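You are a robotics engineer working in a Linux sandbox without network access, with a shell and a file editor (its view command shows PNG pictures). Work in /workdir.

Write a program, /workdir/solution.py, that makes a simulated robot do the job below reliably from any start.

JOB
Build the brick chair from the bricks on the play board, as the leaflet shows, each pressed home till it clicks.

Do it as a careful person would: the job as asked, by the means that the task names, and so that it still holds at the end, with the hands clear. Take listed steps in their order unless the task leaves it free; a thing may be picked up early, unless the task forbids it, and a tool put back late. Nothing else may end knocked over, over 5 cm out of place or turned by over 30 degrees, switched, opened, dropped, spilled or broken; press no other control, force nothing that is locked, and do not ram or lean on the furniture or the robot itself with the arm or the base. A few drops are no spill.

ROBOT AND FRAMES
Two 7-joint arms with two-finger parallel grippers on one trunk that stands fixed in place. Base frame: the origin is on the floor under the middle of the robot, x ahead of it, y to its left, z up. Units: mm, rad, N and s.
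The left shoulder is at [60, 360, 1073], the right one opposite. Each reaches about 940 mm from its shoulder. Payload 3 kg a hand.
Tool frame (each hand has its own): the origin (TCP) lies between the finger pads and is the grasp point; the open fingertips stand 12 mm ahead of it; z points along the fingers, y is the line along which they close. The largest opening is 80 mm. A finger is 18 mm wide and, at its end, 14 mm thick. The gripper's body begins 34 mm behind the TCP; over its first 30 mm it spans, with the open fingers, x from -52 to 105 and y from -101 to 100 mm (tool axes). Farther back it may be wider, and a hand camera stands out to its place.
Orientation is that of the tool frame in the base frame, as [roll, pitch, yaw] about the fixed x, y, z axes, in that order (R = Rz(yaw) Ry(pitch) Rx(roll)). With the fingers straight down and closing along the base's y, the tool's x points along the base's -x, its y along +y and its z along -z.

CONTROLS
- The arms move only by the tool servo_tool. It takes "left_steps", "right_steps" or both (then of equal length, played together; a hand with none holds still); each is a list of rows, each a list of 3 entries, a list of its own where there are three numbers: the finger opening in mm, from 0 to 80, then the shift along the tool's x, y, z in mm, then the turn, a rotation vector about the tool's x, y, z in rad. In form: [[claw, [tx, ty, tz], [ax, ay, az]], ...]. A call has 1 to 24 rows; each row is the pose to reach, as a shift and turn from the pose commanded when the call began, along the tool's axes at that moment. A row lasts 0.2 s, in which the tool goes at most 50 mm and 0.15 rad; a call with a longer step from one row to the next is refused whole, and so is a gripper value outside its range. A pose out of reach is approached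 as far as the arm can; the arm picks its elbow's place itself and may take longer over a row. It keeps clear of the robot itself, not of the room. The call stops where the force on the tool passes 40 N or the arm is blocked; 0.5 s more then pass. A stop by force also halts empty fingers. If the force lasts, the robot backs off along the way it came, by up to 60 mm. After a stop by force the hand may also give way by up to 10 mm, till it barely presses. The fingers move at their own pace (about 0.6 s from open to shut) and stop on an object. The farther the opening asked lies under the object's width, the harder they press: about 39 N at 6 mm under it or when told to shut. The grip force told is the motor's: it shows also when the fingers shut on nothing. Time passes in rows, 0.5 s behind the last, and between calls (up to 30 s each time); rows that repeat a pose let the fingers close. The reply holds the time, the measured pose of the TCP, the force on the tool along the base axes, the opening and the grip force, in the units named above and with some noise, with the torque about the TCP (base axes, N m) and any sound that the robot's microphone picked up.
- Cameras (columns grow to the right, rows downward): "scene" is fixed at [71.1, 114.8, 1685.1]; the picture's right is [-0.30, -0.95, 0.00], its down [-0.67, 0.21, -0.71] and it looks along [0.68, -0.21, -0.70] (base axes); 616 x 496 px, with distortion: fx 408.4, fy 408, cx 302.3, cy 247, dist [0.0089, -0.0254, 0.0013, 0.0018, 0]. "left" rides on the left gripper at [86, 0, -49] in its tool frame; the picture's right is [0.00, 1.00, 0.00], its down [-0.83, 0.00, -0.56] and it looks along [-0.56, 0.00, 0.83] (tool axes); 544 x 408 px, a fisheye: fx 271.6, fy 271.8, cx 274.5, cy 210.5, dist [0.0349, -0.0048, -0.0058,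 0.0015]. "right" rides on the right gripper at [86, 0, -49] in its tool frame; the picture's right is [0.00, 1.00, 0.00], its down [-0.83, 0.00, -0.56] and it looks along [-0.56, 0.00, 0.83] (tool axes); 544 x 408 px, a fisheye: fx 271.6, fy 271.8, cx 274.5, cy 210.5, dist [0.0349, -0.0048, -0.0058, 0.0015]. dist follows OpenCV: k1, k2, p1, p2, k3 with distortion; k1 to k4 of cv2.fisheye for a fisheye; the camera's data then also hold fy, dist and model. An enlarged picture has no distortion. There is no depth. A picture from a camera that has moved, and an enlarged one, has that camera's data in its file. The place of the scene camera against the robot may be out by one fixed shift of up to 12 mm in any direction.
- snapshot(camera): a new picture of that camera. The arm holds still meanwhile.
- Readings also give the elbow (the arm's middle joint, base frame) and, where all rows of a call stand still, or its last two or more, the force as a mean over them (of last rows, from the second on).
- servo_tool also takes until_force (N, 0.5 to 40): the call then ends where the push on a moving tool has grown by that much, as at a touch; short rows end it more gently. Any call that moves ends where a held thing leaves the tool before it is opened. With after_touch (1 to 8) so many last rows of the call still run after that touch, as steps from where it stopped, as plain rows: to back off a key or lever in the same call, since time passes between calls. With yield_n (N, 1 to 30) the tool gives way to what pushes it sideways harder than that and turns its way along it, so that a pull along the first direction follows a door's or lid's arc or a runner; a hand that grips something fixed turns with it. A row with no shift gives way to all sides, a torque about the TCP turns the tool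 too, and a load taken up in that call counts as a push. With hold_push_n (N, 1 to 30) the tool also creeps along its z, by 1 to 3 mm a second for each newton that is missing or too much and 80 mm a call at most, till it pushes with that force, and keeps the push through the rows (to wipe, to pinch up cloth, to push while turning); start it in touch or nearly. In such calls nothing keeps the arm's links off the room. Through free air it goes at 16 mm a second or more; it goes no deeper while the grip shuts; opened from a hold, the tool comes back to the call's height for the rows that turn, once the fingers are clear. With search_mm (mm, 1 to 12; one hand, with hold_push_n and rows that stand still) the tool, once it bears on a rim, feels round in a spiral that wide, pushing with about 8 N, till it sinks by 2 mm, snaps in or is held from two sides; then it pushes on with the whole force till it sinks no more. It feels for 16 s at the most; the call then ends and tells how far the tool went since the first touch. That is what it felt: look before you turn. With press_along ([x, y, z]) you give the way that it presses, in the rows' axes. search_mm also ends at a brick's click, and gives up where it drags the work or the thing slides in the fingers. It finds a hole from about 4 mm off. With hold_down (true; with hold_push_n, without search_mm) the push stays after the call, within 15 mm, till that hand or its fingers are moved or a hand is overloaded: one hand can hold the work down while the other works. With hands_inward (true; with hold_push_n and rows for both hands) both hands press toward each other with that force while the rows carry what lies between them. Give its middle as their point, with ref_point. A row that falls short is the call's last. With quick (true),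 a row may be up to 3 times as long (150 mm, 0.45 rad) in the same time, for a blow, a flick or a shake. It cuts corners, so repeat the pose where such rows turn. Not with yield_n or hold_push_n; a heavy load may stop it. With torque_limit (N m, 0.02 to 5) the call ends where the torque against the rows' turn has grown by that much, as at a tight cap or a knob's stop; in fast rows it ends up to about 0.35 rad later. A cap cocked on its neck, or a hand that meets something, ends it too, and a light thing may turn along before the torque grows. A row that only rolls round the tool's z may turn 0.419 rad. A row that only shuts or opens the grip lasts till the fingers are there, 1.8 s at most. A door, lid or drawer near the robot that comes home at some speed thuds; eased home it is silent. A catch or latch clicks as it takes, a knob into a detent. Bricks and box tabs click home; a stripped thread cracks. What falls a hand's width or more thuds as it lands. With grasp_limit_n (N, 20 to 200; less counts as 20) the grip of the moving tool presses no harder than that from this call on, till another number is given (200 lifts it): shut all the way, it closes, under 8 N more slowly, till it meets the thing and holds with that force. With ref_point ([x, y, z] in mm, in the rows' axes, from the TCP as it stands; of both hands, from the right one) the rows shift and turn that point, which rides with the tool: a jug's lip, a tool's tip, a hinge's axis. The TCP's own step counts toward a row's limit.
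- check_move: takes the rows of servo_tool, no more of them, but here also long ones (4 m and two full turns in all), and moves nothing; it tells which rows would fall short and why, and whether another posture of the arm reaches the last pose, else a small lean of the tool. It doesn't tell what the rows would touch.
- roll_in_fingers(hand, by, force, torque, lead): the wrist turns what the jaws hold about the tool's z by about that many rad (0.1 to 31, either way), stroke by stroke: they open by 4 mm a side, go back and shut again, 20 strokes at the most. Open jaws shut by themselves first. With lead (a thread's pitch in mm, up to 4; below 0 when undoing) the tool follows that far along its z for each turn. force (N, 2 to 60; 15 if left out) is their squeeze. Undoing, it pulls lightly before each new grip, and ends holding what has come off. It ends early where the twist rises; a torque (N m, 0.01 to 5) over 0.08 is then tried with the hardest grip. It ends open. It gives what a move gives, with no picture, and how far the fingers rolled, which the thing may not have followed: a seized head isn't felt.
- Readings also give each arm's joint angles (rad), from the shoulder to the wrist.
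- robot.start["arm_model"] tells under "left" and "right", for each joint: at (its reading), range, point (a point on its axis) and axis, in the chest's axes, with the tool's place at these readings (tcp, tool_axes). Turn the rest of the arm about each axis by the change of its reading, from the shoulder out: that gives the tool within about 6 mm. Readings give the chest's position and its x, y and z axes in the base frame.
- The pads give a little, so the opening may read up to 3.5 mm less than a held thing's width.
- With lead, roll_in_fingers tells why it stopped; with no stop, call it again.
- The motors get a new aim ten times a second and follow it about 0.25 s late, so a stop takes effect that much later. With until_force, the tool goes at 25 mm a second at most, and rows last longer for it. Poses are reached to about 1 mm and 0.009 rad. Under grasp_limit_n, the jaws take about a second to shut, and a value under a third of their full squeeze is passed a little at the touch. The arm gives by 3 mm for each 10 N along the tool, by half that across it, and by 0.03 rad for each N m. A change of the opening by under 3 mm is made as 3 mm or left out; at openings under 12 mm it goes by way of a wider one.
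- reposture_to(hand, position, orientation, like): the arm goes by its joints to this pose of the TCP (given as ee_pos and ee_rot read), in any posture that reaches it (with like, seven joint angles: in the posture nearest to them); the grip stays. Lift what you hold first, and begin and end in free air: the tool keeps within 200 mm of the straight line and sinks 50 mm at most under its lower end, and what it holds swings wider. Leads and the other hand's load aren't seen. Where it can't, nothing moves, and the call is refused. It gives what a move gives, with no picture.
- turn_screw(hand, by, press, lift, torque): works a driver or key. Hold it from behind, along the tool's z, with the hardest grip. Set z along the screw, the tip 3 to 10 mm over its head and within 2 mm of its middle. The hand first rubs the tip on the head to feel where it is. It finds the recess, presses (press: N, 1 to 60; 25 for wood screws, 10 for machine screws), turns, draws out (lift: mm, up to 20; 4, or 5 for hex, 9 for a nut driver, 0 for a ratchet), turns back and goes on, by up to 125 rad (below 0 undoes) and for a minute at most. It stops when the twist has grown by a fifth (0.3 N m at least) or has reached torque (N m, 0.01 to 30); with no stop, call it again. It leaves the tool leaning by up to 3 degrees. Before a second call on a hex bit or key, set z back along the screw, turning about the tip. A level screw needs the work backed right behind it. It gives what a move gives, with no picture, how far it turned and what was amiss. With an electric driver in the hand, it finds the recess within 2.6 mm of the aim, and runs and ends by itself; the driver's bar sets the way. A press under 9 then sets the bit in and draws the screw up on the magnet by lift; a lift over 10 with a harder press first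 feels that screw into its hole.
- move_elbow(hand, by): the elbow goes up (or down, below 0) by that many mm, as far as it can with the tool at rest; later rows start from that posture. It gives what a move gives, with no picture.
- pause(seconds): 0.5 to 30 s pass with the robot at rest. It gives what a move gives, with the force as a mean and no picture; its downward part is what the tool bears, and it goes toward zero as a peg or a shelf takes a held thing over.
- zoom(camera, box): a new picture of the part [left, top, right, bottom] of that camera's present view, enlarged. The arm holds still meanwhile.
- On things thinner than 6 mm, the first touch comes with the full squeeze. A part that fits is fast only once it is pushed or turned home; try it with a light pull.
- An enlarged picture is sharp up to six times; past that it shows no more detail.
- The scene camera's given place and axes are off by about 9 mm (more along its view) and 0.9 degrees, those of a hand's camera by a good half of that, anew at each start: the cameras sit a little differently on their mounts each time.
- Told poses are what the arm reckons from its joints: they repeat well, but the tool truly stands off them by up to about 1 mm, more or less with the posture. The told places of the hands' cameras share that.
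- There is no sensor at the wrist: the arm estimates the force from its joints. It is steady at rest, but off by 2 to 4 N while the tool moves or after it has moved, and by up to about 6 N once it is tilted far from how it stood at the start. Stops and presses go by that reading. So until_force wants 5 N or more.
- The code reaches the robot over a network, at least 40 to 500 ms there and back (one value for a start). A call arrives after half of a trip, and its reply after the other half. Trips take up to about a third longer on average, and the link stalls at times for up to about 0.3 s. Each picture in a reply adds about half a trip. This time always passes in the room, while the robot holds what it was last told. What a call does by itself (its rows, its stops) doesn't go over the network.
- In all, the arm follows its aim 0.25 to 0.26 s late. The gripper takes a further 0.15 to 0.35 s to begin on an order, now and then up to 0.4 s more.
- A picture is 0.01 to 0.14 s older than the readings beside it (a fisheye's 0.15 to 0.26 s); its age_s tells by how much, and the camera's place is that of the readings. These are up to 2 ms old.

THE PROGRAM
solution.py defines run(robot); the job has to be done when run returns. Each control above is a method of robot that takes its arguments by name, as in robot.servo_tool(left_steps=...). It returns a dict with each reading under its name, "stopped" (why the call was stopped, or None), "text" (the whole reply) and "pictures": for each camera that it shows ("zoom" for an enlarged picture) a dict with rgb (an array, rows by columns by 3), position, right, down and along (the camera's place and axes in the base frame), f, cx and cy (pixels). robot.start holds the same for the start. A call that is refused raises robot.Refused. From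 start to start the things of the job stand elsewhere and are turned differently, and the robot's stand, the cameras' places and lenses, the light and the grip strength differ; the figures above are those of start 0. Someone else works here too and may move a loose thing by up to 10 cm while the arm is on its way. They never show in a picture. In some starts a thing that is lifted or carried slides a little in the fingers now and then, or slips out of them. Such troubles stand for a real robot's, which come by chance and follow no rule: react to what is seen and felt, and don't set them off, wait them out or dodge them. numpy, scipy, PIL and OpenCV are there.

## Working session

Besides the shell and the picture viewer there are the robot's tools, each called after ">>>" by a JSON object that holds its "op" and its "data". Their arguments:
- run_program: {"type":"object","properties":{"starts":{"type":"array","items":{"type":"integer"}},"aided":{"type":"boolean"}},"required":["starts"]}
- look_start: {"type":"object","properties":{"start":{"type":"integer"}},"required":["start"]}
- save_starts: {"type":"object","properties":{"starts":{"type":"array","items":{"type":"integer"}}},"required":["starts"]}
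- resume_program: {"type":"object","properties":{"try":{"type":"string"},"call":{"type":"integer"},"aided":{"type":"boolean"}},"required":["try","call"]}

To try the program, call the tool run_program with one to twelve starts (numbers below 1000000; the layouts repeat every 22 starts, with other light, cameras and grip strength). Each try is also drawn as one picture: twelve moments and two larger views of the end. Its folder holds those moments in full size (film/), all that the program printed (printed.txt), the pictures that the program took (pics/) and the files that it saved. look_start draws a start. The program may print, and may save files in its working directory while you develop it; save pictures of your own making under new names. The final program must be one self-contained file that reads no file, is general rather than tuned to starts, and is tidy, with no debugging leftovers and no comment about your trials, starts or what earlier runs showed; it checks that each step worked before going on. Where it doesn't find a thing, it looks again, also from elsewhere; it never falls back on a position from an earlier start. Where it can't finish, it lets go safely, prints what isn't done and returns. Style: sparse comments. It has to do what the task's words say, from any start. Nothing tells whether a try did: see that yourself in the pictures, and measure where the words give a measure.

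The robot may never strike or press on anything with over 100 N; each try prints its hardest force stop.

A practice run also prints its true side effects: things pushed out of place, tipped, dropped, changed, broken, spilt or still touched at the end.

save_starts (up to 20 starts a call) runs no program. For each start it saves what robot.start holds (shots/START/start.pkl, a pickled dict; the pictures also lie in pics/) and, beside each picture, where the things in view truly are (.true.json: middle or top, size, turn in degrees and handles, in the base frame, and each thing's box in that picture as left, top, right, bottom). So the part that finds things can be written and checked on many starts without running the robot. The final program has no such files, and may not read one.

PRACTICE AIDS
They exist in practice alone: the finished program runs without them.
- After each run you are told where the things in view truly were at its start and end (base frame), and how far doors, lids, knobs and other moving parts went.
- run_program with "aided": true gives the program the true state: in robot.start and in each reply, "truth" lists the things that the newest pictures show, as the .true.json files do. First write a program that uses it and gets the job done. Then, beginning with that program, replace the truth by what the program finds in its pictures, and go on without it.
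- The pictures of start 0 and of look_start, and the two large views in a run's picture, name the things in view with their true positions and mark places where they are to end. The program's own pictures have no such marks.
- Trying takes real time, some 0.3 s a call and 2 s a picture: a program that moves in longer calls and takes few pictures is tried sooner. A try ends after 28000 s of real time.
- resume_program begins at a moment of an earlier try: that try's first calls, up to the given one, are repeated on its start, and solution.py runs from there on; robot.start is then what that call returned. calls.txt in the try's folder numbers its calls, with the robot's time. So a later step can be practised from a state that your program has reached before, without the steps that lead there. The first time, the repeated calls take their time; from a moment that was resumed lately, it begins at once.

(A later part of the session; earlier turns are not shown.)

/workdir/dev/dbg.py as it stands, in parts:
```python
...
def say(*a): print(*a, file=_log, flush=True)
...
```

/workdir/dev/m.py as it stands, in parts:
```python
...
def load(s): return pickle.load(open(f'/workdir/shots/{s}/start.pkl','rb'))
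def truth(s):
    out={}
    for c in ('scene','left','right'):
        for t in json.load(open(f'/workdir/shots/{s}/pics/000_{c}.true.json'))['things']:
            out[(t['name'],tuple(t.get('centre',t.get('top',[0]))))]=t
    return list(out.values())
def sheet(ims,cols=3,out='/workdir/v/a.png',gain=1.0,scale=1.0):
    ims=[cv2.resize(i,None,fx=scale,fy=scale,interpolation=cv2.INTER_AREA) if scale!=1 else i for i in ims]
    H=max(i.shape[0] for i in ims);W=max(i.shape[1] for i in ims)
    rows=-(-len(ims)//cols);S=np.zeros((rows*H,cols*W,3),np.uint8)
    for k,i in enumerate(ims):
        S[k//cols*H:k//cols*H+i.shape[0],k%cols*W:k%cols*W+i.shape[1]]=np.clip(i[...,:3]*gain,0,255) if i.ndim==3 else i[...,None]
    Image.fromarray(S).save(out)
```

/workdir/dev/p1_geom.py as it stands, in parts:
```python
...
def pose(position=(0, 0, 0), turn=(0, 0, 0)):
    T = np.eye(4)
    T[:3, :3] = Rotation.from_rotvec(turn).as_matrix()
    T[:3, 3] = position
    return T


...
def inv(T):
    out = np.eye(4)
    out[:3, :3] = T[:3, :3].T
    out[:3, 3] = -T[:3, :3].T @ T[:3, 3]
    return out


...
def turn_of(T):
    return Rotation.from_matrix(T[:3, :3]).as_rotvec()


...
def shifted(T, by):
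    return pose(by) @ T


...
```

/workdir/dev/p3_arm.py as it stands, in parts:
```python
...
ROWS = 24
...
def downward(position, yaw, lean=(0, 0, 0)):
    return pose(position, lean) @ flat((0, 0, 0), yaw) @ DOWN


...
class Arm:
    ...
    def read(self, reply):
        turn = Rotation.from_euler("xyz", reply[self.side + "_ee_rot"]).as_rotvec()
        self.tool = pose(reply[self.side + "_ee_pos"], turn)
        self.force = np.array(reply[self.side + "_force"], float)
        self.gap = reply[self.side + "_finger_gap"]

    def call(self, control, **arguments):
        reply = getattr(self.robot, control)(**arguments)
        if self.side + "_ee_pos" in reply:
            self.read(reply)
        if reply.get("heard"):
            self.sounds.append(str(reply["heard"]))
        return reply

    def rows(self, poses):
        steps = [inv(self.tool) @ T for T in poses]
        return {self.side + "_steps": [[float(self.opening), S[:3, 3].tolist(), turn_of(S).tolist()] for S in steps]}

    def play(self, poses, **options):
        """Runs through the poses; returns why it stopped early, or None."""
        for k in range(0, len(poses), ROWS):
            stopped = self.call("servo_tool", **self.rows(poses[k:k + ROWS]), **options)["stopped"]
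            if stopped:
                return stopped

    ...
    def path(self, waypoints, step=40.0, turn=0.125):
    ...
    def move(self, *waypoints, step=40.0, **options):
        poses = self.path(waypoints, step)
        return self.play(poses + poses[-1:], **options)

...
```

```bash
cd /workdir; cat dev/p3_arm.py; cat dev/dbg.py; cat dev/e2.py; cat dev/v.py dev/m.py
```

```text
# ---------------------------------------------------------------- arms

DOWN = pose(turn=(0, np.pi, 0))
TIP = 10.0
WRIST_BACK, WRIST_SIDE, ARM_LENGTH = 207.0, 88.0, 719.0
ROWS = 24


class Trouble(Exception):
    """A step did not go as planned."""


def downward(position, yaw, lean=(0, 0, 0)):
    return pose(position, lean) @ flat((0, 0, 0), yaw) @ DOWN


def lean_and_yaw(tool):
    axis = np.cross(UP, -tool[:3, 2])
    lean = unit(axis) * np.arctan2(norm(axis), -tool[2, 2])
    return lean, yaw_of(pose(turn=-lean) @ tool @ DOWN)


class Arm:
    def __init__(self, robot, side):
        self.robot, self.side = robot, side
        self.sign = 1 if side == "left" else -1
        start = robot.start
        self.shoulder = np.array(start["chest position"]) + start["arm_model"][side]["point"][0]
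        self.read(start)
        self.opening = 80.0
        self.fisheye = start["pictures"][side]
        self.mount = inv(self.tool) @ camera_pose(self.fisheye)
        self.correction = np.eye(4)
        self.gains = np.ones(3)
        self.sounds = []

    def read(self, reply):
        turn = Rotation.from_euler("xyz", reply[self.side + "_ee_rot"]).as_rotvec()
        self.tool = pose(reply[self.side + "_ee_pos"], turn)
        self.force = np.array(reply[self.side + "_force"], float)
        self.gap = reply[self.side + "_finger_gap"]

    def call(self, control, **arguments):
        reply = getattr(self.robot, control)(**arguments)
        if self.side + "_ee_pos" in reply:
            self.read(reply)
        if reply.get("heard"):
            self.sounds.append(str(reply["heard"]))
        return reply

    def rows(self, poses):
        steps = [inv(self.tool) @ T for T in poses]
        return {self.side + "_steps": [[float(self.opening), S[:3, 3].tolist(), turn_of(S).tolist()] for S in steps]}

    def play(self, poses, **options):
        """Runs through the poses; returns why it stopped early, or None."""
        for k in range(0, len(poses), ROWS):
            stopped = self.call("servo_tool", **self.rows(poses[k:k + ROWS]), **options)["stopped"]
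            if stopped:
                return stopped

    def twist(self, tool):
        """Yaw of the hand against the arm, unwrapped over the last joint's range."""
        out = tool[:3, 3] - self.shoulder
        heading, centre = np.arctan2(out[1], out[0]), -self.sign * np.pi / 4
        return heading, centre + wrap(lean_and_yaw(tool)[1] - heading - centre)

    def path(self, waypoints, step=40.0, turn=0.125):
        poses = []
        for a, b in zip([self.tool, *waypoints], waypoints):
            lean_a, lean_b = lean_and_yaw(a)[0], lean_and_yaw(b)[0]
            yaw_a, yaw_b = sum(self.twist(a)), sum(self.twist(b))
            if abs(wrap(yaw_b - yaw_a)) < 0.2:
                yaw_b = yaw_a + wrap(yaw_b - yaw_a)
            n = int(max(norm(b[:3, 3] - a[:3, 3]) / step, (abs(yaw_b - yaw_a) + norm(lean_b - lean_a)) / turn)) + 1
            poses += [downward(a[:3, 3] + t * (b[:3, 3] - a[:3, 3]), yaw_a + t * (yaw_b - yaw_a),
                               lean_a + t * (lean_b - lean_a)) for t in np.arange(1, n + 1) / n]
        return poses

    def move(self, *waypoints, step=40.0, **options):
        poses = self.path(waypoints, step)
        return self.play(poses + poses[-1:], **options)

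    def settle(self, target, within=0.5, tries=3):
        for _ in range(tries):
            off = inv(self.tool) @ target
            if norm(off[:3, 3]) < within and norm(turn_of(off)) < 0.006:
                break
            self.move(target)

    def open_to(self, opening):
        self.opening = opening
        self.play([self.tool])

    def view(self, points=None, margin=6.0):
        """A whole picture, or one enlarged on the given points."""
        if points is None:
            picture = self.fisheye = self.call("snapshot", camera=self.side)["pictures"][self.side]
        else:
            wide = View(self.fisheye, self.tool @ self.mount)
            pixels = wide.project(points)
            centre = np.clip((pixels.min(0) + pixels.max(0)) / 2, 30, wide.size - 30)
            half = np.maximum(np.ptp(pixels, axis=0) / 2 + margin * wide.scale(np.mean(points, 0)), 30)
            box = np.r_[np.maximum(centre - half, 0), np.minimum(centre + half, wide.size)]
            picture = self.call("zoom", camera=self.side, box=[int(v) for v in box])["pictures"]["zoom"]
        camera = camera_pose(picture) @ self.correction
        return View(picture, camera, camera @ inv(self.mount), self.gap, self.gains)

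    def calibrate(self):
        """Finds where the camera truly sits from the look of the fingers."""
        self.call("pause", seconds=0.5)
        views = []
        for opening in (40, 0, 80):
            self.open_to(opening)
            views.append(self.view(apply(self.tool, hand_edges(self.gap)[0]), 5))
        told = inv(self.tool) @ views[-1].camera @ inv(self.correction)
        for view in views:
            view.camera = told
        mount, score = fit_mount(views)
        if score > 0.4:
            self.mount, self.correction = mount, inv(told) @ mount
        return score > 0.4


import pickle as _pk, time as _tm
np.set_printoptions(precision=2, suppress=True, linewidth=200)
_log = open('log.txt', 'w'); _views = []; _n = [0]; _truth = [None]
def say(*a): print(*a, file=_log, flush=True)
_call0 = Arm.call
def _call(self, control, **k):
    t0 = self.tool
    r = _call0(self, control, **k); _n[0] += 1
    if r.get('truth'): _truth[0] = r['truth']
    if control not in ('zoom', 'snapshot'):
        st = k.get(self.side + '_steps'); e = ''
        if st and control == 'servo_tool':
            d = inv(t0 @ pose(st[-1][1], st[-1][2])) @ self.tool; e = f'rows {len(st)} err {d[:3,3]} {norm(turn_of(d))*1000:.0f}'
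        say(f"  #{_n[0]} {self.side[0]} {control[:5]} t{r.get('clock')} {self.tool[:3,3]} F{self.force} g{self.gap} {e}", {a: b for a, b in k.items() if 'steps' not in a} or '', r.get('heard') or '', (r['stopped'] or '')[:110], r['text'][:170] if control == 'check_move' else '', *[l for l in r['text'].split('\n') if 'short' in l or 'since' in l] if control != 'check_move' else '')
    return r
Arm.call = _call
_view0 = Arm.view
def _view(self, points=None, margin=6.0):
    v = _view0(self, points, margin); v.n = _n[0]
    _views.append(dict(n=_n[0], side=self.side, rgb=(v.rgb / self.gains + .5).astype('uint8'), focal=v.focal, centre=v.centre, dist=v.dist, camera=v.camera, tool=v.tool, gap=v.gap, gains=self.gains, truth=_truth[0]))
    return v
Arm.view = _view
def dump(**more): _pk.dump(dict(views=_views, **more), open('dump.pkl', 'wb'))
def kind_of(t):
    return [k for k in KINDS if k.colour in t['name'] and sorted([k.nx*16,k.ny*16])==sorted(t['size'][:2]) and abs(k.height+4.2-t['size'][2])<2][0]
def true_pose(t):
    k=kind_of(t); y=np.radians(t['yaw'])+(np.pi/2 if k is BASE else 0)
    return flat([*t['centre'][:2],t['foot_top_z'][0]],y)
def show(T): return f'{T[:3,3]} y{np.degrees(yaw_of(T)):.1f} t{np.degrees(T[:2,2])}'
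def run(robot):
    try: exp(robot)
    finally: dump()
def refind(v,k,T,w=8,others=(),prior=None):
    B=match_poses(v,[(T,*visible_edges(v,k,T,others,step=3,around=8))],w,keep=2)
    T,s=max([fit_piece([v],k,P,others=others,prior=prior) for P in B],key=lambda r:r[1]);return fit_piece([v],k,T,.6,others=others,prior=prior)
def exp(robot):
    a=Arm(robot,'right');say('cal',a.calibrate(),a.mount[:3,3])
    P=[(kind_of(t),true_pose(t)) for t in robot.start['truth'] if 'brick' in t['name'] or 'plate' in t['name']]
    B=[T for k,T in P if k is BASE][0]
    legs=sorted([T for k,T in P if k in (LEG,POST)],key=lambda T:norm(T[:2,3]-a.shoulder[:2]))
    by=wrap(yaw_of(B),np.pi/2)
    a.move(downward(B[:3,3]+[0,0,110],by));v=a.view(apply(B,corners(bounds(BASE))));B,s=refind(v,BASE,B);say('base',show(B),s)
    a.open_to(0);q=B[:3,3]+[75,-85,0]
    a.move(downward(q+[0,0,110],by),downward(q+[0,0,20],by));a.move(downward(q,by),step=2,until_force=6);say('touch z',a.tool[2,3]-B[2,3])
    for i in range(3): a.move(shifted(a.tool,[0,0,-1]));say('  press',a.tool[2,3]-B[2,3],a.force)
    a.move(downward(q+[0,0,90],by))
    done=[(BASE,np.eye(4))]
    for T,(sx,sy),offs in zip(legs,((1,1),(1,-1),(-1,1),(-1,-1)),([(3,0,0),(2.2,0,0),(1.6,0,0),(1,0,0),(0,0,0)],[(0,3,0),(0,2.2,0),(0,1.6,0),(0,1,0),(0,0,0)],[(0,0,10),(0,0,7),(0,0,4),(0,0,2),(0,0,0)],[(0,0,0)]*2)):
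        y=wrap(yaw_of(T),np.pi/2);a.opening=46
        a.move(shifted(a.tool,[0,0,20]),downward(T[:3,3]+[0,0,80],y));v=a.view(apply(T,corners(bounds(LEG))));T,s=refind(v,LEG,T);say('leg',show(T),s)
        y=wrap(yaw_of(T),np.pi/2);G=downward(T[:3,3]+[0,0,6+TIP],y)
        a.move(G,step=20);a.settle(G);a.open_to(0);H=inv(a.tool)@T
        a.move(shifted(a.tool,[0,0,60]))
        slot=pose((48*sx,32*sy,PLATE))
        for off in offs:
            Q=B@slot;Q=min([Q@flat((0,0,0),k*np.pi/2) for k in range(4)],key=lambda Q:abs(wrap(lean_and_yaw(Q@inv(H))[1]-by)));S=inv(B)@Q
            a.move(shifted(Q@inv(H),[0,0,35]));a.call('pause',seconds=.5)
            v=a.view(apply(a.tool@H,corners(bounds(LEG))));W,s=refind(v,LEG,v.tool@H,4);H=inv(v.tool)@W;say('held',show(DOWN@H),s)
            v=a.view(apply(B,corners(bounds(BASE))));B,s=refind(v,BASE,B,5,[(LEG,W)]+[(k,B@L) for k,L in done[1:]]);say('base',show(B),s)
            Q=B@S@flat((off[0],off[1],0),np.radians(off[2]));G=Q@inv(H)
            a.move(shifted(G,[0,0,6.5]),step=10);a.settle(shifted(G,[0,0,6.5]),.35,4);say('OFF',off,show(inv(B@S)@a.tool@H))
            a.sounds=[]
            for i in range(8):
                a.move(shifted(a.tool,[0,0,-2]));say('   z',show(inv(B@S)@a.tool@H),a.force,a.sounds)
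                if a.sounds or a.force[2]>27:break
            if a.sounds:break
            a.move(shifted(a.tool,[0,0,25]))
        done.append((LEG,slot));a.open_to(40);a.move(shifted(a.tool,[0,0,70]));a.call('pause',seconds=.5)
        v=a.view(apply(B,corners(bounds(BASE))));B,s=refind(v,BASE,B,5,[(k,B@L) for k,L in done[1:]]);say('base after',show(B),s)
        v=a.view(apply(B@slot,corners(bounds(LEG))));W,s=refind(v,LEG,B@slot,4);say('placed',show(inv(B@slot)@W),s)
import sys,pickle,json,glob,time
from PIL import Image
for f in sorted(glob.glob('/workdir/dev/p[0-9]_*.py')): exec(compile(open(f).read(),f,'exec'))
from m import sheet,truth,load
np.set_printoptions(precision=2,suppress=True,linewidth=200)
def kind_of(t):
    return [k for k in KINDS if k.colour in t['name'] and sorted([k.nx*16,k.ny*16])==sorted(t['size'][:2]) and abs(k.height+4.2-t['size'][2])<2][0]
def true_pose(t):
    k=kind_of(t); y=np.radians(t['yaw'])+(np.pi/2 if k is BASE else 0)
    return flat(np.array(t['centre'])-[0,0,(k.height+STUD_H)/2],y)
def draw(view,items,up=1,col=(0,255,255)):
    im=np.clip(view.rgb*min(2.0,230/np.percentile(view.rgb,98)),0,255).astype('uint8')
    im=cv2.resize(im,None,fx=up,fy=up,interpolation=cv2.INTER_CUBIC)
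    for pts in items:
        for u in (view.project(pts)+.5)*up-.5:
            if 0<=u[0]<im.shape[1]-1 and 0<=u[1]<im.shape[0]-1: im[int(u[1]+.5),int(u[0]+.5)]=col; 
            if up>1 and 0<=u[0]<im.shape[1]-2 and 0<=u[1]<im.shape[0]-2: im[int(u[1]):int(u[1])+2,int(u[0]):int(u[0])+2]=col
    return im
def hyps(view,kind,c,tilts=((0,0),),n=None):
    out=[]
    per=np.pi/2 if kind.nx==kind.ny else np.pi
    for a,b in tilts:
        for y in np.arange(0,per,1.6/(kind.nx*8)):
            T=pose(c)@flat((0,0,0),y)@pose(turn=(a,b,0))@pose((0,0,-kind.height/2))
            out.append((T,*visible_edges(view,kind,T,step=3,around=8)))
    return out
import pickle,json,numpy as np,cv2
from PIL import Image
def load(s): return pickle.load(open(f'/workdir/shots/{s}/start.pkl','rb'))
def truth(s):
    out={}
    for c in ('scene','left','right'):
        for t in json.load(open(f'/workdir/shots/{s}/pics/000_{c}.true.json'))['things']:
            out[(t['name'],tuple(t.get('centre',t.get('top',[0]))))]=t
    return list(out.values())
def sheet(ims,cols=3,out='/workdir/v/a.png',gain=1.0,scale=1.0):
    ims=[cv2.resize(i,None,fx=scale,fy=scale,interpolation=cv2.INTER_AREA) if scale!=1 else i for i in ims]
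    H=max(i.shape[0] for i in ims);W=max(i.shape[1] for i in ims)
    rows=-(-len(ims)//cols);S=np.zeros((rows*H,cols*W,3),np.uint8)
    for k,i in enumerate(ims):
        S[k//cols*H:k//cols*H+i.shape[0],k%cols*W:k%cols*W+i.shape[1]]=np.clip(i[...,:3]*gain,0,255) if i.ndim==3 else i[...,None]
    Image.fromarray(S).save(out)
```

```bash
cd /workdir; cat dev/t3.py; echo; cat dev/t4.py; echo; cat dev/t5.py; python3 - <<'E'
import sys;sys.path.insert(0,'dev')
from m import *
for t in truth(7): print(t)
E
```

```text
from v import *
from scipy.optimize import least_squares
cams={};nom={}
for s in (7,13,15,19):
    S=pickle.load(open(f'/workdir/runs/006_start{s}/shots.pkl','rb'))
    for h in ('left','right'):
        obs=[]
        N=[inv(p['tool'])@camera_pose(p) for p in S if p['hand']==h]
        N0=N[0]@pose(np.mean([(inv(N[0])@n)[:3,3] for n in N],0),np.mean([turn_of(inv(N[0])@n) for n in N],0))
        for p in S:
            if p['hand']==h and isinstance(p['tag'],dict) and p['tag']['tilt']==0:
                k=kind_of(p['tag']);v=View(p,camera_pose(p),p['tool'],80);T0=true_pose(p['tag'])
                T0[2,3]=p['tag']['foot_top_z'][0]
                B=match_poses(v,[(T0,*visible_edges(v,k,T0,step=3,around=8))],12,keep=2)
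                T,sc=max([fit_piece([v],k,T) for T in B],key=lambda r:r[1])
                T,sc=fit_piece([v],k,T)
                obs.append((v.camera,inv(v.camera)@T,T0,k))
        def res(x,raw=False):
            r=[]
            for C,P,T0,k in obs:
                T=C@pose(x[:3],x[3:])@P;d=T[:3,3]-T0[:3,3];ray=unit(T0[:3,3]-C[:3,3]);a=d@ray
                if raw: r.append((k.nx,round(a,1),round(norm(d-a*ray),1)));continue
                r+=[*(d-a*ray)/.6,a/(2 if k.nx==2 else .8),*T[:2,2]/(.002 if k is BASE else .008)]
            return r if raw else np.r_[r,x[:3]/5,x[3:]/.01]
        o=least_squares(res,np.zeros(6),x_scale=[1,1,1,.003,.003,.003]);x=o.x
        print(s,h,N0[:3,3],x[:3],x[3:]*1000,' '.join(f'{a}:{b}/{c}' for a,b,c in res(x,True)))
        cams[s,h]=N0@pose(x[:3],x[3:]);nom[s,h]=N0
print(N0)
pickle.dump((cams,nom),open('/tmp/cams.pkl','wb'))
S=pickle.load(open(f'/workdir/runs/006_start7/shots.pkl','rb'))
p=[p for p in S if p['tag']=='f0' and p['hand']=='left'][0]
im=cv2.resize(np.clip(p['rgb'][130:544,0:300]*1.4,0,255).astype('uint8'),None,fx=2.5,fy=2.5,interpolation=cv2.INTER_CUBIC)
for x in range(0,300,50): cv2.putText(im,str(x),(int(x*2.5),12),0,.45,(255,0,0),1);im[:,int(x*2.5)][::6]=(255,0,0)
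for y in range(150,544,50): cv2.putText(im,str(y),(0,int((y-130)*2.5)),0,.45,(255,0,0),1);im[int((y-130)*2.5),::6]=(255,0,0)
sheet([im],cols=1)

from v import *
from scipy.optimize import least_squares
cams,nom=pickle.load(open('/tmp/cams.pkl','rb'))
pics={}
for s,h in cams:
    S=pickle.load(open(f'/workdir/runs/006_start{s}/shots.pkl','rb'))
    N=[inv(nom[s,h])@inv(p['tool'])@camera_pose(p) for p in S if p['hand']==h]
    print(s,h,np.std([n[:3,3] for n in N],0),np.std([turn_of(n) for n in N],0)*1000,[p['gap'] for p in S if p['hand']==h and p['tag'] in ('fl','f0','f40')])
    pics[s,h]=[View(p,cams[s,h],None,p['gap']) for p in S if p['hand']==h and p['tag'] in ('fl','fr','f0','f40','f80')]
v=[v for v in pics[7,'left'] if v.gap<5][0]
def lift(u,x):
    r=v.rays(u);p=v.eye+r*(x-v.eye[0])/r[0];p[1]=-p[1]-v.gap/2;return p
E=[((192,154.5),9,(250,155),9),((217.5,160),9,(209.5,256),9),((185,162),9,(172,255),9),((220.5,265),9,(226,318),-9),
   ((230,321.5),-9,(250,321.5),-9),((156,268),9,(50,408),10.5),((216,266),9,(121,408),10.5),((223,326),-9,(174,420),-10),((43,420),10.5,(16,525),10.5),((117,432),10.5,(99,525),10.5),((134,419),10.5,(162,419.5),10.5)]
L=np.array([[lift(a,x),lift(b,y)] for a,x,b,y in E])
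v=[v for v in pics[7,'left'] if 35<v.gap<45][0];r=v.rays((272,461));body=v.eye+r*(28-v.eye[0])/r[0]
print(L.reshape(-1,6),body)
body=body[[0,2]]
def model(L,body,gap,n=14):
    t=(np.arange(n)+.5)/n
    P=(L[:,0,None]+(L[:,1]-L[:,0])[:,None]*t[:,None]).reshape(-1,3)+[0,gap/2,0];D=np.repeat(unit(L[:,1]-L[:,0]),n,0)
    B=np.c_[np.full(41,body[0]),np.linspace(-30,30,41),np.full(41,body[1])]
    return np.vstack([P,P*[1,-1,1],B]),np.vstack([D,D*[1,-1,1],np.tile([0,1.,0],(41,1))])
keys=list(cams);C={k:cams[k].copy() for k in keys};L0=L.copy();b0=body.copy()
for it,reach in enumerate((2,1.5,1,.7,.5,.4,.3,.3)):
    obs=[]
    for k in keys:
        def models(T):
            for v in pics[k]:
                P,D=model(L,body,v.gap);ok=v.inside(v.project(apply(T,P)));yield v,P[ok],D[ok]
        for v in pics[k]: v.camera=C[k]
        T,sc=fit_edges(models,np.eye(4),reach,(np.eye(4),[2]*3+[.004]*3) if it<2 else None);C[k]=inv(T)@C[k]
        if it in(0,7):print(k,round(sc,2),(inv(cams[k])@C[k])[:3,3],turn_of(inv(cams[k])@C[k])*1000)
        for v in pics[k]:
            v.camera=C[k];P,D=model(L,body,v.gap);u,n=normals_in(v,P,D);px=v.scale(np.zeros(3))
            w,hh=edge_candidates(v,u,n,reach*px*1.5+1);hh=hh*np.exp(-(w/(reach*px+1))**2);j=hh.argmax(1);i=np.arange(len(u))
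            hid=crosses_box(P,v.eye,np.array([[-30,-100,-100],[body[0],100,body[1]+.7]]));hid[-41:]=False
            ok=(hh[i,j]>.25)&v.inside(u)&~hid
            obs.append((k,v,ok,(u+n*w[i,j][:,None])[ok],n[ok]))
    def res(x):
        Ln=x[:L.size].reshape(L.shape);b=x[L.size:L.size+2];cx=x[L.size+2:].reshape(-1,6);r=[]
        Cn={k:C[k]@pose(c[:3],c[3:]) for k,c in zip(keys,cx)}
        for k,v,ok,u,n in obs:
            v.camera=Cn[k];e=((v.project(model(Ln,b,v.gap)[0][ok])-u)*n).sum(1)/.7;r.append(e/(1+e*e)**.25/2)
        for k in keys:
            d=inv(cams[k])@Cn[k];d0=inv(nom[k])@Cn[k];r+=[d[:3,3]/[.8,.8,1.],turn_of(d)/.002]
        return np.concatenate(r+[(Ln-L0).ravel()/2,(b-b0)/8])
    x=least_squares(res,np.r_[L.ravel(),body,np.zeros(6*len(keys))],x_scale=np.r_[np.ones(L.size+2),np.tile([1,1,1,.01,.01,.01],len(keys))],max_nfev=5).x
    L=x[:L.size].reshape(L.shape);body=x[L.size:L.size+2]
    for k,c in zip(keys,x[L.size+2:].reshape(-1,6)):C[k]=C[k]@pose(c[:3],c[3:])
print(np.round(L.reshape(-1,6),2).tolist(),body)
ims=[]
for k in (keys[3],keys[6]):
    for v in pics[k][1:4]:
        v.camera=C[k];ims.append(draw(v,[model(L,body,v.gap)[0]],up=1,col=(255,0,0)))
sheet(ims)
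pickle.dump((L,body,C),open('/tmp/fing.pkl','wb'))

from v import *
cams,nom=pickle.load(open('/tmp/cams.pkl','rb'))
Z=[];Y=[]
for s,h in cams:
    S=pickle.load(open(f'/workdir/runs/006_start{s}/shots.pkl','rb'))
    vs=[View(p,nom[s,h],None,p['gap']) for t in ('f40','f0','f80') for p in S if p['hand']==h and p['tag']==t]
    C,sc=fit_mount(vs);C2,_=fit_mount(vs[1:]);X=inv(nom[s,h])@C
    E=[];Tl=[]
    for p in S:
        if p['hand']==h and isinstance(p['tag'],dict) and p['tag']['tilt']==0:
            k=kind_of(p['tag']);v=View(p,camera_pose(p)@X,p['tool'],80);T0=true_pose(p['tag']);T0[2,3]=p['tag']['foot_top_z'][0]
            T,s2=fit_piece([v],k,T0,2.5);T,s2=fit_piece([v],k,T)
            if k.nx>2 and s2>.55:E.append(T[:3,3]-T0[:3,3])
            if k is BASE:Tl.append(T[:2,2]*1000)
    d=inv(C)@C2
    print(s,h,round(sc,2),'2view',d[:3,3],turn_of(d)*1000,'err',np.mean(E,0) if E else '',np.std(E,0) if E else '','tilt',np.mean(Tl,0) if Tl else '')
{'name': 'green base plate', 'centre': [631.0, -83.0, 794.0], 'size': [96.0, 128.0, 11.0], 'yaw': -43.0, 'tilt': 0, 'foot_top_z': [789.0, 800.0], 'box': [330, 119, 432, 224]}
{'name': 'brown two-by-two brick', 'centre': [575.0, -14.0, 801.0], 'size': [32.0, 32.0, 23.0], 'yaw': -45.0, 'tilt': 0, 'foot_top_z': [789.0, 812.0], 'box': [421, 126, 456, 164]}
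{'name': 'brown two-by-two brick', 'centre': [717.0, -241.0, 801.0], 'size': [32.0, 32.0, 23.0], 'yaw': 58.0, 'tilt': 0, 'foot_top_z': [789.0, 812.0], 'box': [257, 214, 287, 245]}
{'name': 'brown two-by-two brick', 'centre': [562.0, 191.0, 801.0], 'size': [32.0, 32.0, 23.0], 'yaw': 47.0, 'tilt': 0, 'foot_top_z': [789.0, 812.0], 'box': [519, 134, 543, 168]}
{'name': 'brown two-by-two brick', 'centre': [770.0, 169.0, 796.0], 'size': [32.0, 32.0, 23.0], 'yaw': 49.0, 'tilt': 20, 'foot_top_z': [780.0, 813.0], 'box': [470, 236, 490, 258]}
{'name': 'yellow two-by-eight brick', 'centre': [841.0, -97.0, 801.0], 'size': [128.0, 32.0, 23.0], 'yaw': 136.0, 'tilt': 0, 'foot_top_z': [789.0, 812.0], 'box': [318, 256, 386, 307]}
{'name': 'yellow two-by-eight brick', 'centre': [715.0, 35.0, 801.0], 'size': [128.0, 32.0, 23.0], 'yaw': -104.0, 'tilt': 0, 'foot_top_z': [789.0, 812.0], 'box': [401, 208, 470, 247]}
{'name': 'red two-by-six building plate', 'centre': [671.0, 166.0, 794.0], 'size': [96.0, 32.0, 11.0], 'yaw': -161.0, 'tilt': 0, 'foot_top_z': [789.0, 800.0], 'box': [487, 177, 510, 228]}
{'name': 'red two-by-six building plate', 'centre': [868.0, 2.0, 794.0], 'size': [96.0, 32.0, 11.0], 'yaw': -95.0, 'tilt': 0, 'foot_top_z': [789.0, 800.0], 'box': [370, 277, 419, 297]}
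{'name': 'yellow two-by-two brick', 'centre': [715.0, -134.0, 801.0], 'size': [32.0, 32.0, 23.0], 'yaw': -130.0, 'tilt': 0, 'foot_top_z': [789.0, 812.0], 'box': [327, 213, 358, 244]}
{'name': 'yellow two-by-two brick', 'centre': [412.0, 26.0, 801.0], 'size': [32.0, 32.0, 23.0], 'yaw': 29.0, 'tilt': 0, 'foot_top_z': [789.0, 812.0], 'box': [462, 9, 506, 58]}
{'name': 'orange two-by-six building plate', 'centre': [497.0, -68.0, 793.0], 'size': [96.0, 32.0, 11.0], 'yaw': 137.0, 'tilt': 28, 'foot_top_z': [780.0, 805.0], 'box': [370, 39, 458, 124]}
{'name': 'yellow two-by-two brick', 'centre': [813.0, -195.0, 801.0], 'size': [32.0, 32.0, 23.0], 'yaw': -27.0, 'tilt': 0, 'foot_top_z': [789.0, 812.0], 'box': [286, 262, 312, 286]}
{'name': 'yellow two-by-two brick', 'centre': [655.0, -187.0, 801.0], 'size': [32.0, 32.0, 23.0], 'yaw': -71.0, 'tilt': 0, 'foot_top_z': [789.0, 812.0], 'box': [297, 177, 326, 209]}
{'name': 'orange two-by-six brick', 'centre': [544.0, 71.0, 801.0], 'size': [96.0, 32.0, 23.0], 'yaw': -12.0, 'tilt': 0, 'foot_top_z': [789.0, 812.0], 'box': [456, 88, 519, 170]}
{'name': 'tennis ball', 'centre': [706.0, 362.0, 813.0], 'size': [66.0, 66.0, 66.0], 'yaw': -57.0, 'tilt': 0, 'foot_top_z': [780.0, 846.0], 'box': [538, 209, 566, 241]}
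```

```bash
cd /workdir/dev; python3 - <<'E'
from v import *
S=pickle.load(open('../runs/006_start7/shots.pkl','rb'))
print([(i,s['hand'],s['tag'] if isinstance(s['tag'],str) else 'piece') for i,s in enumerate(S)])
ims=[s['rgb'] for s in S if s['tag']=='survey']
sheet(ims,3)
E
```

```text
[(0, 'left', 'survey'), (1, 'left', 'piece'), (2, 'left', 'piece'), (3, 'left', 'piece'), (4, 'left', 'pair'), (5, 'left', 'survey'), (6, 'left', 'piece'), (7, 'left', 'piece'), (8, 'left', 'piece'), (9, 'left', 'piece'), (10, 'left', 'piece'), (11, 'left', 'pair'), (12, 'left', 'survey'), (13, 'left', 'piece'), (14, 'left', 'piece'), (15, 'left', 'piece'), (16, 'left', 'fl'), (17, 'left', 'fr'), (18, 'left', 'f80'), (19, 'left', 'f0'), (20, 'left', 'f40'), (21, 'left', 'pair'), (22, 'right', 'survey'), (23, 'right', 'piece'), (24, 'right', 'pair'), (25, 'right', 'survey'), (26, 'right', 'piece'), (27, 'right', 'piece'), (28, 'right', 'piece'), (29, 'right', 'piece'), (30, 'right', 'pair'), (31, 'right', 'survey'), (32, 'right', 'piece'), (33, 'right', 'fl'), (34, 'right', 'fr'), (35, 'right', 'f80'), (36, 'right', 'f0'), (37, 'right', 'f40'), (38, 'right', 'pair')]
```

View /workdir/v/a.png

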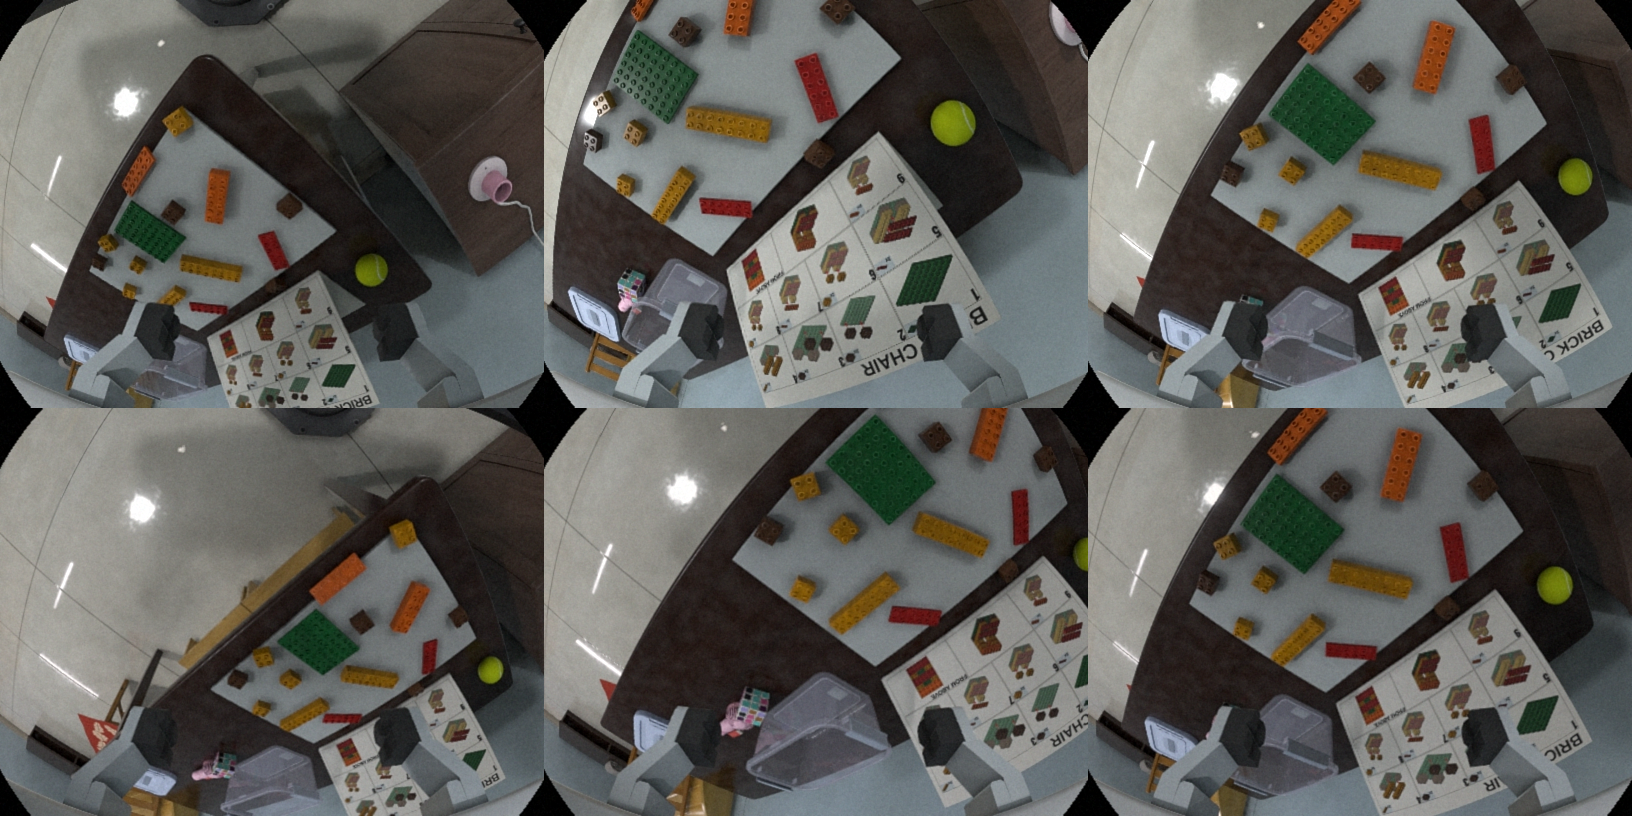

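```bash
cd /workdir/dev; python3 - <<'E'
s=open('p3_arm.py').read()
s=s.replace("TIP = 10.0","TIP = 11.8")
s=s.replace("""        self.read(start)
        self.opening""","""        self.read(start)
        self.aim = self.tool
        self.opening""")
s=s.replace("steps = [inv(self.tool) @ T for T in poses]","steps = [inv(self.aim) @ T for T in poses]")
s=s.replace("""            stopped = self.call("servo_tool", **self.rows(poses[k:k + ROWS]), **options)["stopped"]
            if stopped:
                return stopped
""","""            stopped = self.call("servo_tool", **self.rows(poses[k:k + ROWS]), **options)["stopped"]
            self.aim = self.tool if stopped else poses[k:k + ROWS][-1]
            if stopped:
                return stopped
""")
s=s.replace("zip([self.tool, *waypoints]","zip([self.aim, *waypoints]").replace("self.play([self.tool])","self.play([self.aim])")
open('p3_arm.py','w').write(s)
s=open('dbg.py').read()
s=s.replace("t0 = self.tool","t0 = self.aim")
open('dbg.py','w').write(s)
E
cat > e3.py <<'E'
def exp(robot):
    a=Arm(robot,'right');l=Arm(robot,'left');rng=np.random.default_rng(0)
    l.move(downward([330,480,1180],0))
    def err(): return np.r_[a.tool[:3,3]-a.aim[:3,3],turn_of(a.tool@inv(a.aim))*1000]
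    for P,y in (([600,-100,900],.6),([740,-200,880],-.8)):
        G=downward(P,y);a.move(G)
        for mode in ('direct','down10','down4','dither','dither_z','dither6'):
            E=[]
            for i in range(7):
                Q=shifted(G,np.r_[rng.uniform(-1,1,2),0])
                if mode=='direct': a.play([Q,Q])
                if mode=='down10': a.play([shifted(Q,[0,0,z]) for z in (10,10,8,6,4,2,0,0)])
                if mode=='down4': a.play([shifted(Q,[0,0,z]) for z in (4,4,4,3,2,1,0,0)])
                if mode=='dither': a.play([shifted(Q,r*np.array([np.cos(k*np.pi/2),np.sin(k*np.pi/2),0])) for k,r in enumerate(np.linspace(2.5,0,16))]+[Q])
                if mode=='dither_z': a.play([shifted(Q,[0,0,r*(-1)**k]) for k,r in enumerate(np.linspace(3,0,12))]+[Q])
                if mode=='dither6': a.play([shifted(Q,r*np.array([np.cos(k*np.pi/2),np.sin(k*np.pi/2),(-1)**k]))@pose(turn=r*.005*np.array([np.sin(k*np.pi/2),(-1)**k,np.cos(k*np.pi/2)])) for k,r in enumerate(np.linspace(2.5,0,16))]+[Q])
                E.append(err())
                if i==6: a.call('pause',seconds=2);late=err()-E[-1]
            print(mode,'mean',np.mean(E,0),'std',np.std(E,0),'late',late[:3])
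    say(robot.start['arm_model']['right'])
E
cat p1_geom.py p2_vision.py p3_arm.py dbg.py e3.py > ../solution.py
```

```text
(no output)
```

>>> {"op": "run_program", "data": {"starts": [4], "aided": true}}

```text
start 4: the program crashed; ended at 0 s after 0 calls; force stops 0; side effects: none; picture: runs/008_start4/film.png
truly, at the start (base frame, mm): green base plate middle [578.0, -27.0, 794.0], turned -46.0 degrees; brown two-by-two brick middle [503.0, 42.0, 801.0], turned -131.0 degrees; brown two-by-two brick middle [473.0, -15.0, 801.0], turned -150.0 degrees; brown two-by-two brick middle [650.0, 185.0, 801.0], turned 64.0 degrees; brown two-by-two brick middle [722.0, 155.0, 801.0], turned 41.0 degrees; yellow two-by-eight brick middle [820.0, -101.0, 801.0], turned 156.0 degrees; yellow two-by-eight brick middle [638.0, 97.0, 801.0], turned 132.0 degrees; red two-by-six building plate middle [530.0, 252.0, 794.0], turned 27.0 degrees; red two-by-six building plate middle [612.0, 239.0, 794.0], turned -137.0 degrees; yellow two-by-two brick middle [773.0, -156.0, 801.0], turned 16.0 degrees; yellow two-by-two brick middle [562.0, 162.0, 801.0], turned 73.0 degrees; orange two-by-six building plate middle [376.0, 107.0, 794.0], turned -72.0 degrees; yellow two-by-two brick middle [735.0, -45.0, 801.0], turned -168.0 degrees; yellow two-by-two brick middle [827.0, 30.0, 801.0], turned -141.0 degrees; orange two-by-six brick middle [459.0, 117.0, 801.0], turned -47.0 degrees; tennis ball middle [663.0, 388.0, 813.0], turned -48.0 degrees
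truly, at the end (base frame, mm): green base plate middle [578.0, -27.0, 794.0], turned -46.0 degrees; brown two-by-two brick middle [503.0, 42.0, 801.0], turned -131.0 degrees; brown two-by-two brick middle [473.0, -15.0, 801.0], turned -150.0 degrees; brown two-by-two brick middle [650.0, 185.0, 801.0], turned 64.0 degrees; brown two-by-two brick middle [722.0, 155.0, 801.0], turned 41.0 degrees; yellow two-by-eight brick middle [820.0, -101.0, 801.0], turned 156.0 degrees; yellow two-by-eight brick middle [638.0, 97.0, 801.0], turned 132.0 degrees; red two-by-six building plate middle [530.0, 252.0, 794.0], turned 27.0 degrees; red two-by-six building plate middle [612.0, 239.0, 794.0], turned -137.0 degrees; yellow two-by-two brick middle [773.0, -156.0, 801.0], turned 16.0 degrees; yellow two-by-two brick middle [562.0, 162.0, 801.0], turned 73.0 degrees; orange two-by-six building plate middle [376.0, 107.0, 794.0], turned -72.0 degrees; yellow two-by-two brick middle [735.0, -45.0, 801.0], turned -168.0 degrees; yellow two-by-two brick middle [827.0, 30.0, 801.0], turned -141.0 degrees; orange two-by-six brick middle [459.0, 117.0, 801.0], turned -47.0 degrees; tennis ball middle [663.0, 388.0, 813.0], turned -48.0 degrees
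Traceback (most recent call last):
KeyError: 'run'
```

```bash
cd /workdir/dev; head -8 e2.py | cut -c1-100; sed -n '1,6p' e2.py > common.py; cat p1_geom.py p2_vision.py p3_arm.py dbg.py common.py e3.py > ../solution.py; python3 -c "
import ast;print([n.name for n in ast.parse(open('../solution.py').read()).body if hasattr(n,'name')][-8:])"
```

```text
def run(robot):
    try: exp(robot)
    finally: dump()
def refind(v,k,T,w=8,others=(),prior=None):
    B=match_poses(v,[(T,*visible_edges(v,k,T,others,step=3,around=8))],w,keep=2)
    T,s=max([fit_piece([v],k,P,others=others,prior=prior) for P in B],key=lambda r:r[1]);return fit_
def exp(robot):
    a=Arm(robot,'right');say('cal',a.calibrate(),a.mount[:3,3])
['_view', 'dump', 'kind_of', 'true_pose', 'show', 'run', 'refind', 'exp']
```

>>> {"op": "run_program", "data": {"starts": [4], "aided": true}}

```text
start 4: the program ran to its end; ended at 279 s after 99 calls; force stops 0; side effects: none; picture: runs/009_start4/film.png
truly, at the start (base frame, mm): green base plate middle [578.0, -27.0, 794.0], turned -46.0 degrees; brown two-by-two brick middle [503.0, 42.0, 801.0], turned -131.0 degrees; brown two-by-two brick middle [473.0, -15.0, 801.0], turned -150.0 degrees; brown two-by-two brick middle [650.0, 185.0, 801.0], turned 64.0 degrees; brown two-by-two brick middle [722.0, 155.0, 801.0], turned 41.0 degrees; yellow two-by-eight brick middle [820.0, -101.0, 801.0], turned 156.0 degrees; yellow two-by-eight brick middle [638.0, 97.0, 801.0], turned 132.0 degrees; red two-by-six building plate middle [530.0, 252.0, 794.0], turned 27.0 degrees; red two-by-six building plate middle [612.0, 239.0, 794.0], turned -137.0 degrees; yellow two-by-two brick middle [773.0, -156.0, 801.0], turned 16.0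 degrees; yellow two-by-two brick middle [562.0, 162.0, 801.0], turned 73.0 degrees; orange two-by-six building plate middle [376.0, 107.0, 794.0], turned -72.0 degrees; yellow two-by-two brick middle [735.0, -45.0, 801.0], turned -168.0 degrees; yellow two-by-two brick middle [827.0, 30.0, 801.0], turned -141.0 degrees; orange two-by-six brick middle [459.0, 117.0, 801.0], turned -47.0 degrees; tennis ball middle [663.0, 388.0, 813.0], turned -48.0 degrees
truly, at the end (base frame, mm): green base plate middle [578.0, -27.0, 794.0], turned -46.0 degrees; brown two-by-two brick middle [503.0, 42.0, 801.0], turned -131.0 degrees; brown two-by-two brick middle [473.0, -15.0, 801.0], turned -150.0 degrees; brown two-by-two brick middle [650.0, 185.0, 801.0], turned 64.0 degrees; brown two-by-two brick middle [722.0, 155.0, 801.0], turned 41.0 degrees; yellow two-by-eight brick middle [820.0, -101.0, 801.0], turned 156.0 degrees; yellow two-by-eight brick middle [638.0, 97.0, 801.0], turned 132.0 degrees; red two-by-six building plate middle [530.0, 252.0, 794.0], turned 27.0 degrees; red two-by-six building plate middle [612.0, 239.0, 794.0], turned -137.0 degrees; yellow two-by-two brick middle [773.0, -156.0, 801.0], turned 16.0 degrees; yellow two-by-two brick middle [562.0, 162.0, 801.0], turned 73.0 degrees; orange two-by-six building plate middle [376.0, 107.0, 794.0], turned -72.0 degrees; yellow two-by-two brick middle [735.0, -45.0, 801.0], turned -168.0 degrees; yellow two-by-two brick middle [827.0, 30.0, 801.0], turned -141.0 degrees; orange two-by-six brick middle [459.0, 117.0, 801.0], turned -47.0 degrees; play board middle [645.0, 40.0, 784.0], turned -46.0 degrees
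direct mean [-0.   -0.16 -0.24 -5.74 -1.51  2.6 ] std [0.4  0.25 0.12 0.   0.   0.  ] late [0. 0. 0.]
down10 mean [ 0.16 -0.52  0.06 -5.74 -1.51  2.6 ] std [0.26 0.25 0.27 0.   0.   0.  ] late [0.1 0.  0.1]
down4 mean [-0.12 -0.4  -0.07 -5.74 -1.51  2.6 ] std [0.19 0.17 0.27 0.   0.   0.  ] late [0.1 0.  0. ]
dither mean [-0.18 -0.14 -0.13 -5.74 -1.51  2.6 ] std [0.29 0.2  0.1  0.   0.   0.  ] late [0. 0. 0.]
dither_z mean [-0.01 -0.54 -0.24 -5.74 -1.51  2.6 ] std [0.33 0.08 0.22 0.   0.   0.  ] late [0. 0. 0.]
dither6 mean [-0.22 -0.38 -0.07 -0.76 -0.35 -2.69] std [0.24 0.29 0.22 2.38 2.42 1.91] late [0.  0.  0.1]
direct mean [-0.3  -0.66  0.43  2.64  0.15  3.83] std [0.32 0.24 0.13 0.24 0.25 0.9 ] late [ 0.   0.  -0.1]
down10 mean [-0.34 -0.87 -0.07  1.83 -0.44  2.41] std [0.12 0.15 0.33 0.   0.   0.  ] late [ 0.  -0.1  0.1]
down4 mean [-0.32 -0.67  0.14  1.93 -0.34  2.69] std [0.29 0.3  0.18 0.25 0.24 0.7 ] late [0. 0. 0.]
dither mean [-0.05 -0.71  0.03  2.54  0.25  2.98] std [0.18 0.19 0.17 0.   0.   0.9 ] late [0. 0. 0.]
dither_z mean [-0.36 -1.03  0.    2.44  0.15  2.98] std [0.21 0.16 0.26 0.25 0.24 0.9 ] late [0.  0.  0.1]
dither6 mean [-0.41 -0.93  0.06 -1.18 -1.66 -1.02] std [0.2  0.15 0.21 2.41 1.34 2.87] late [0.1 0.  0.1]
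```

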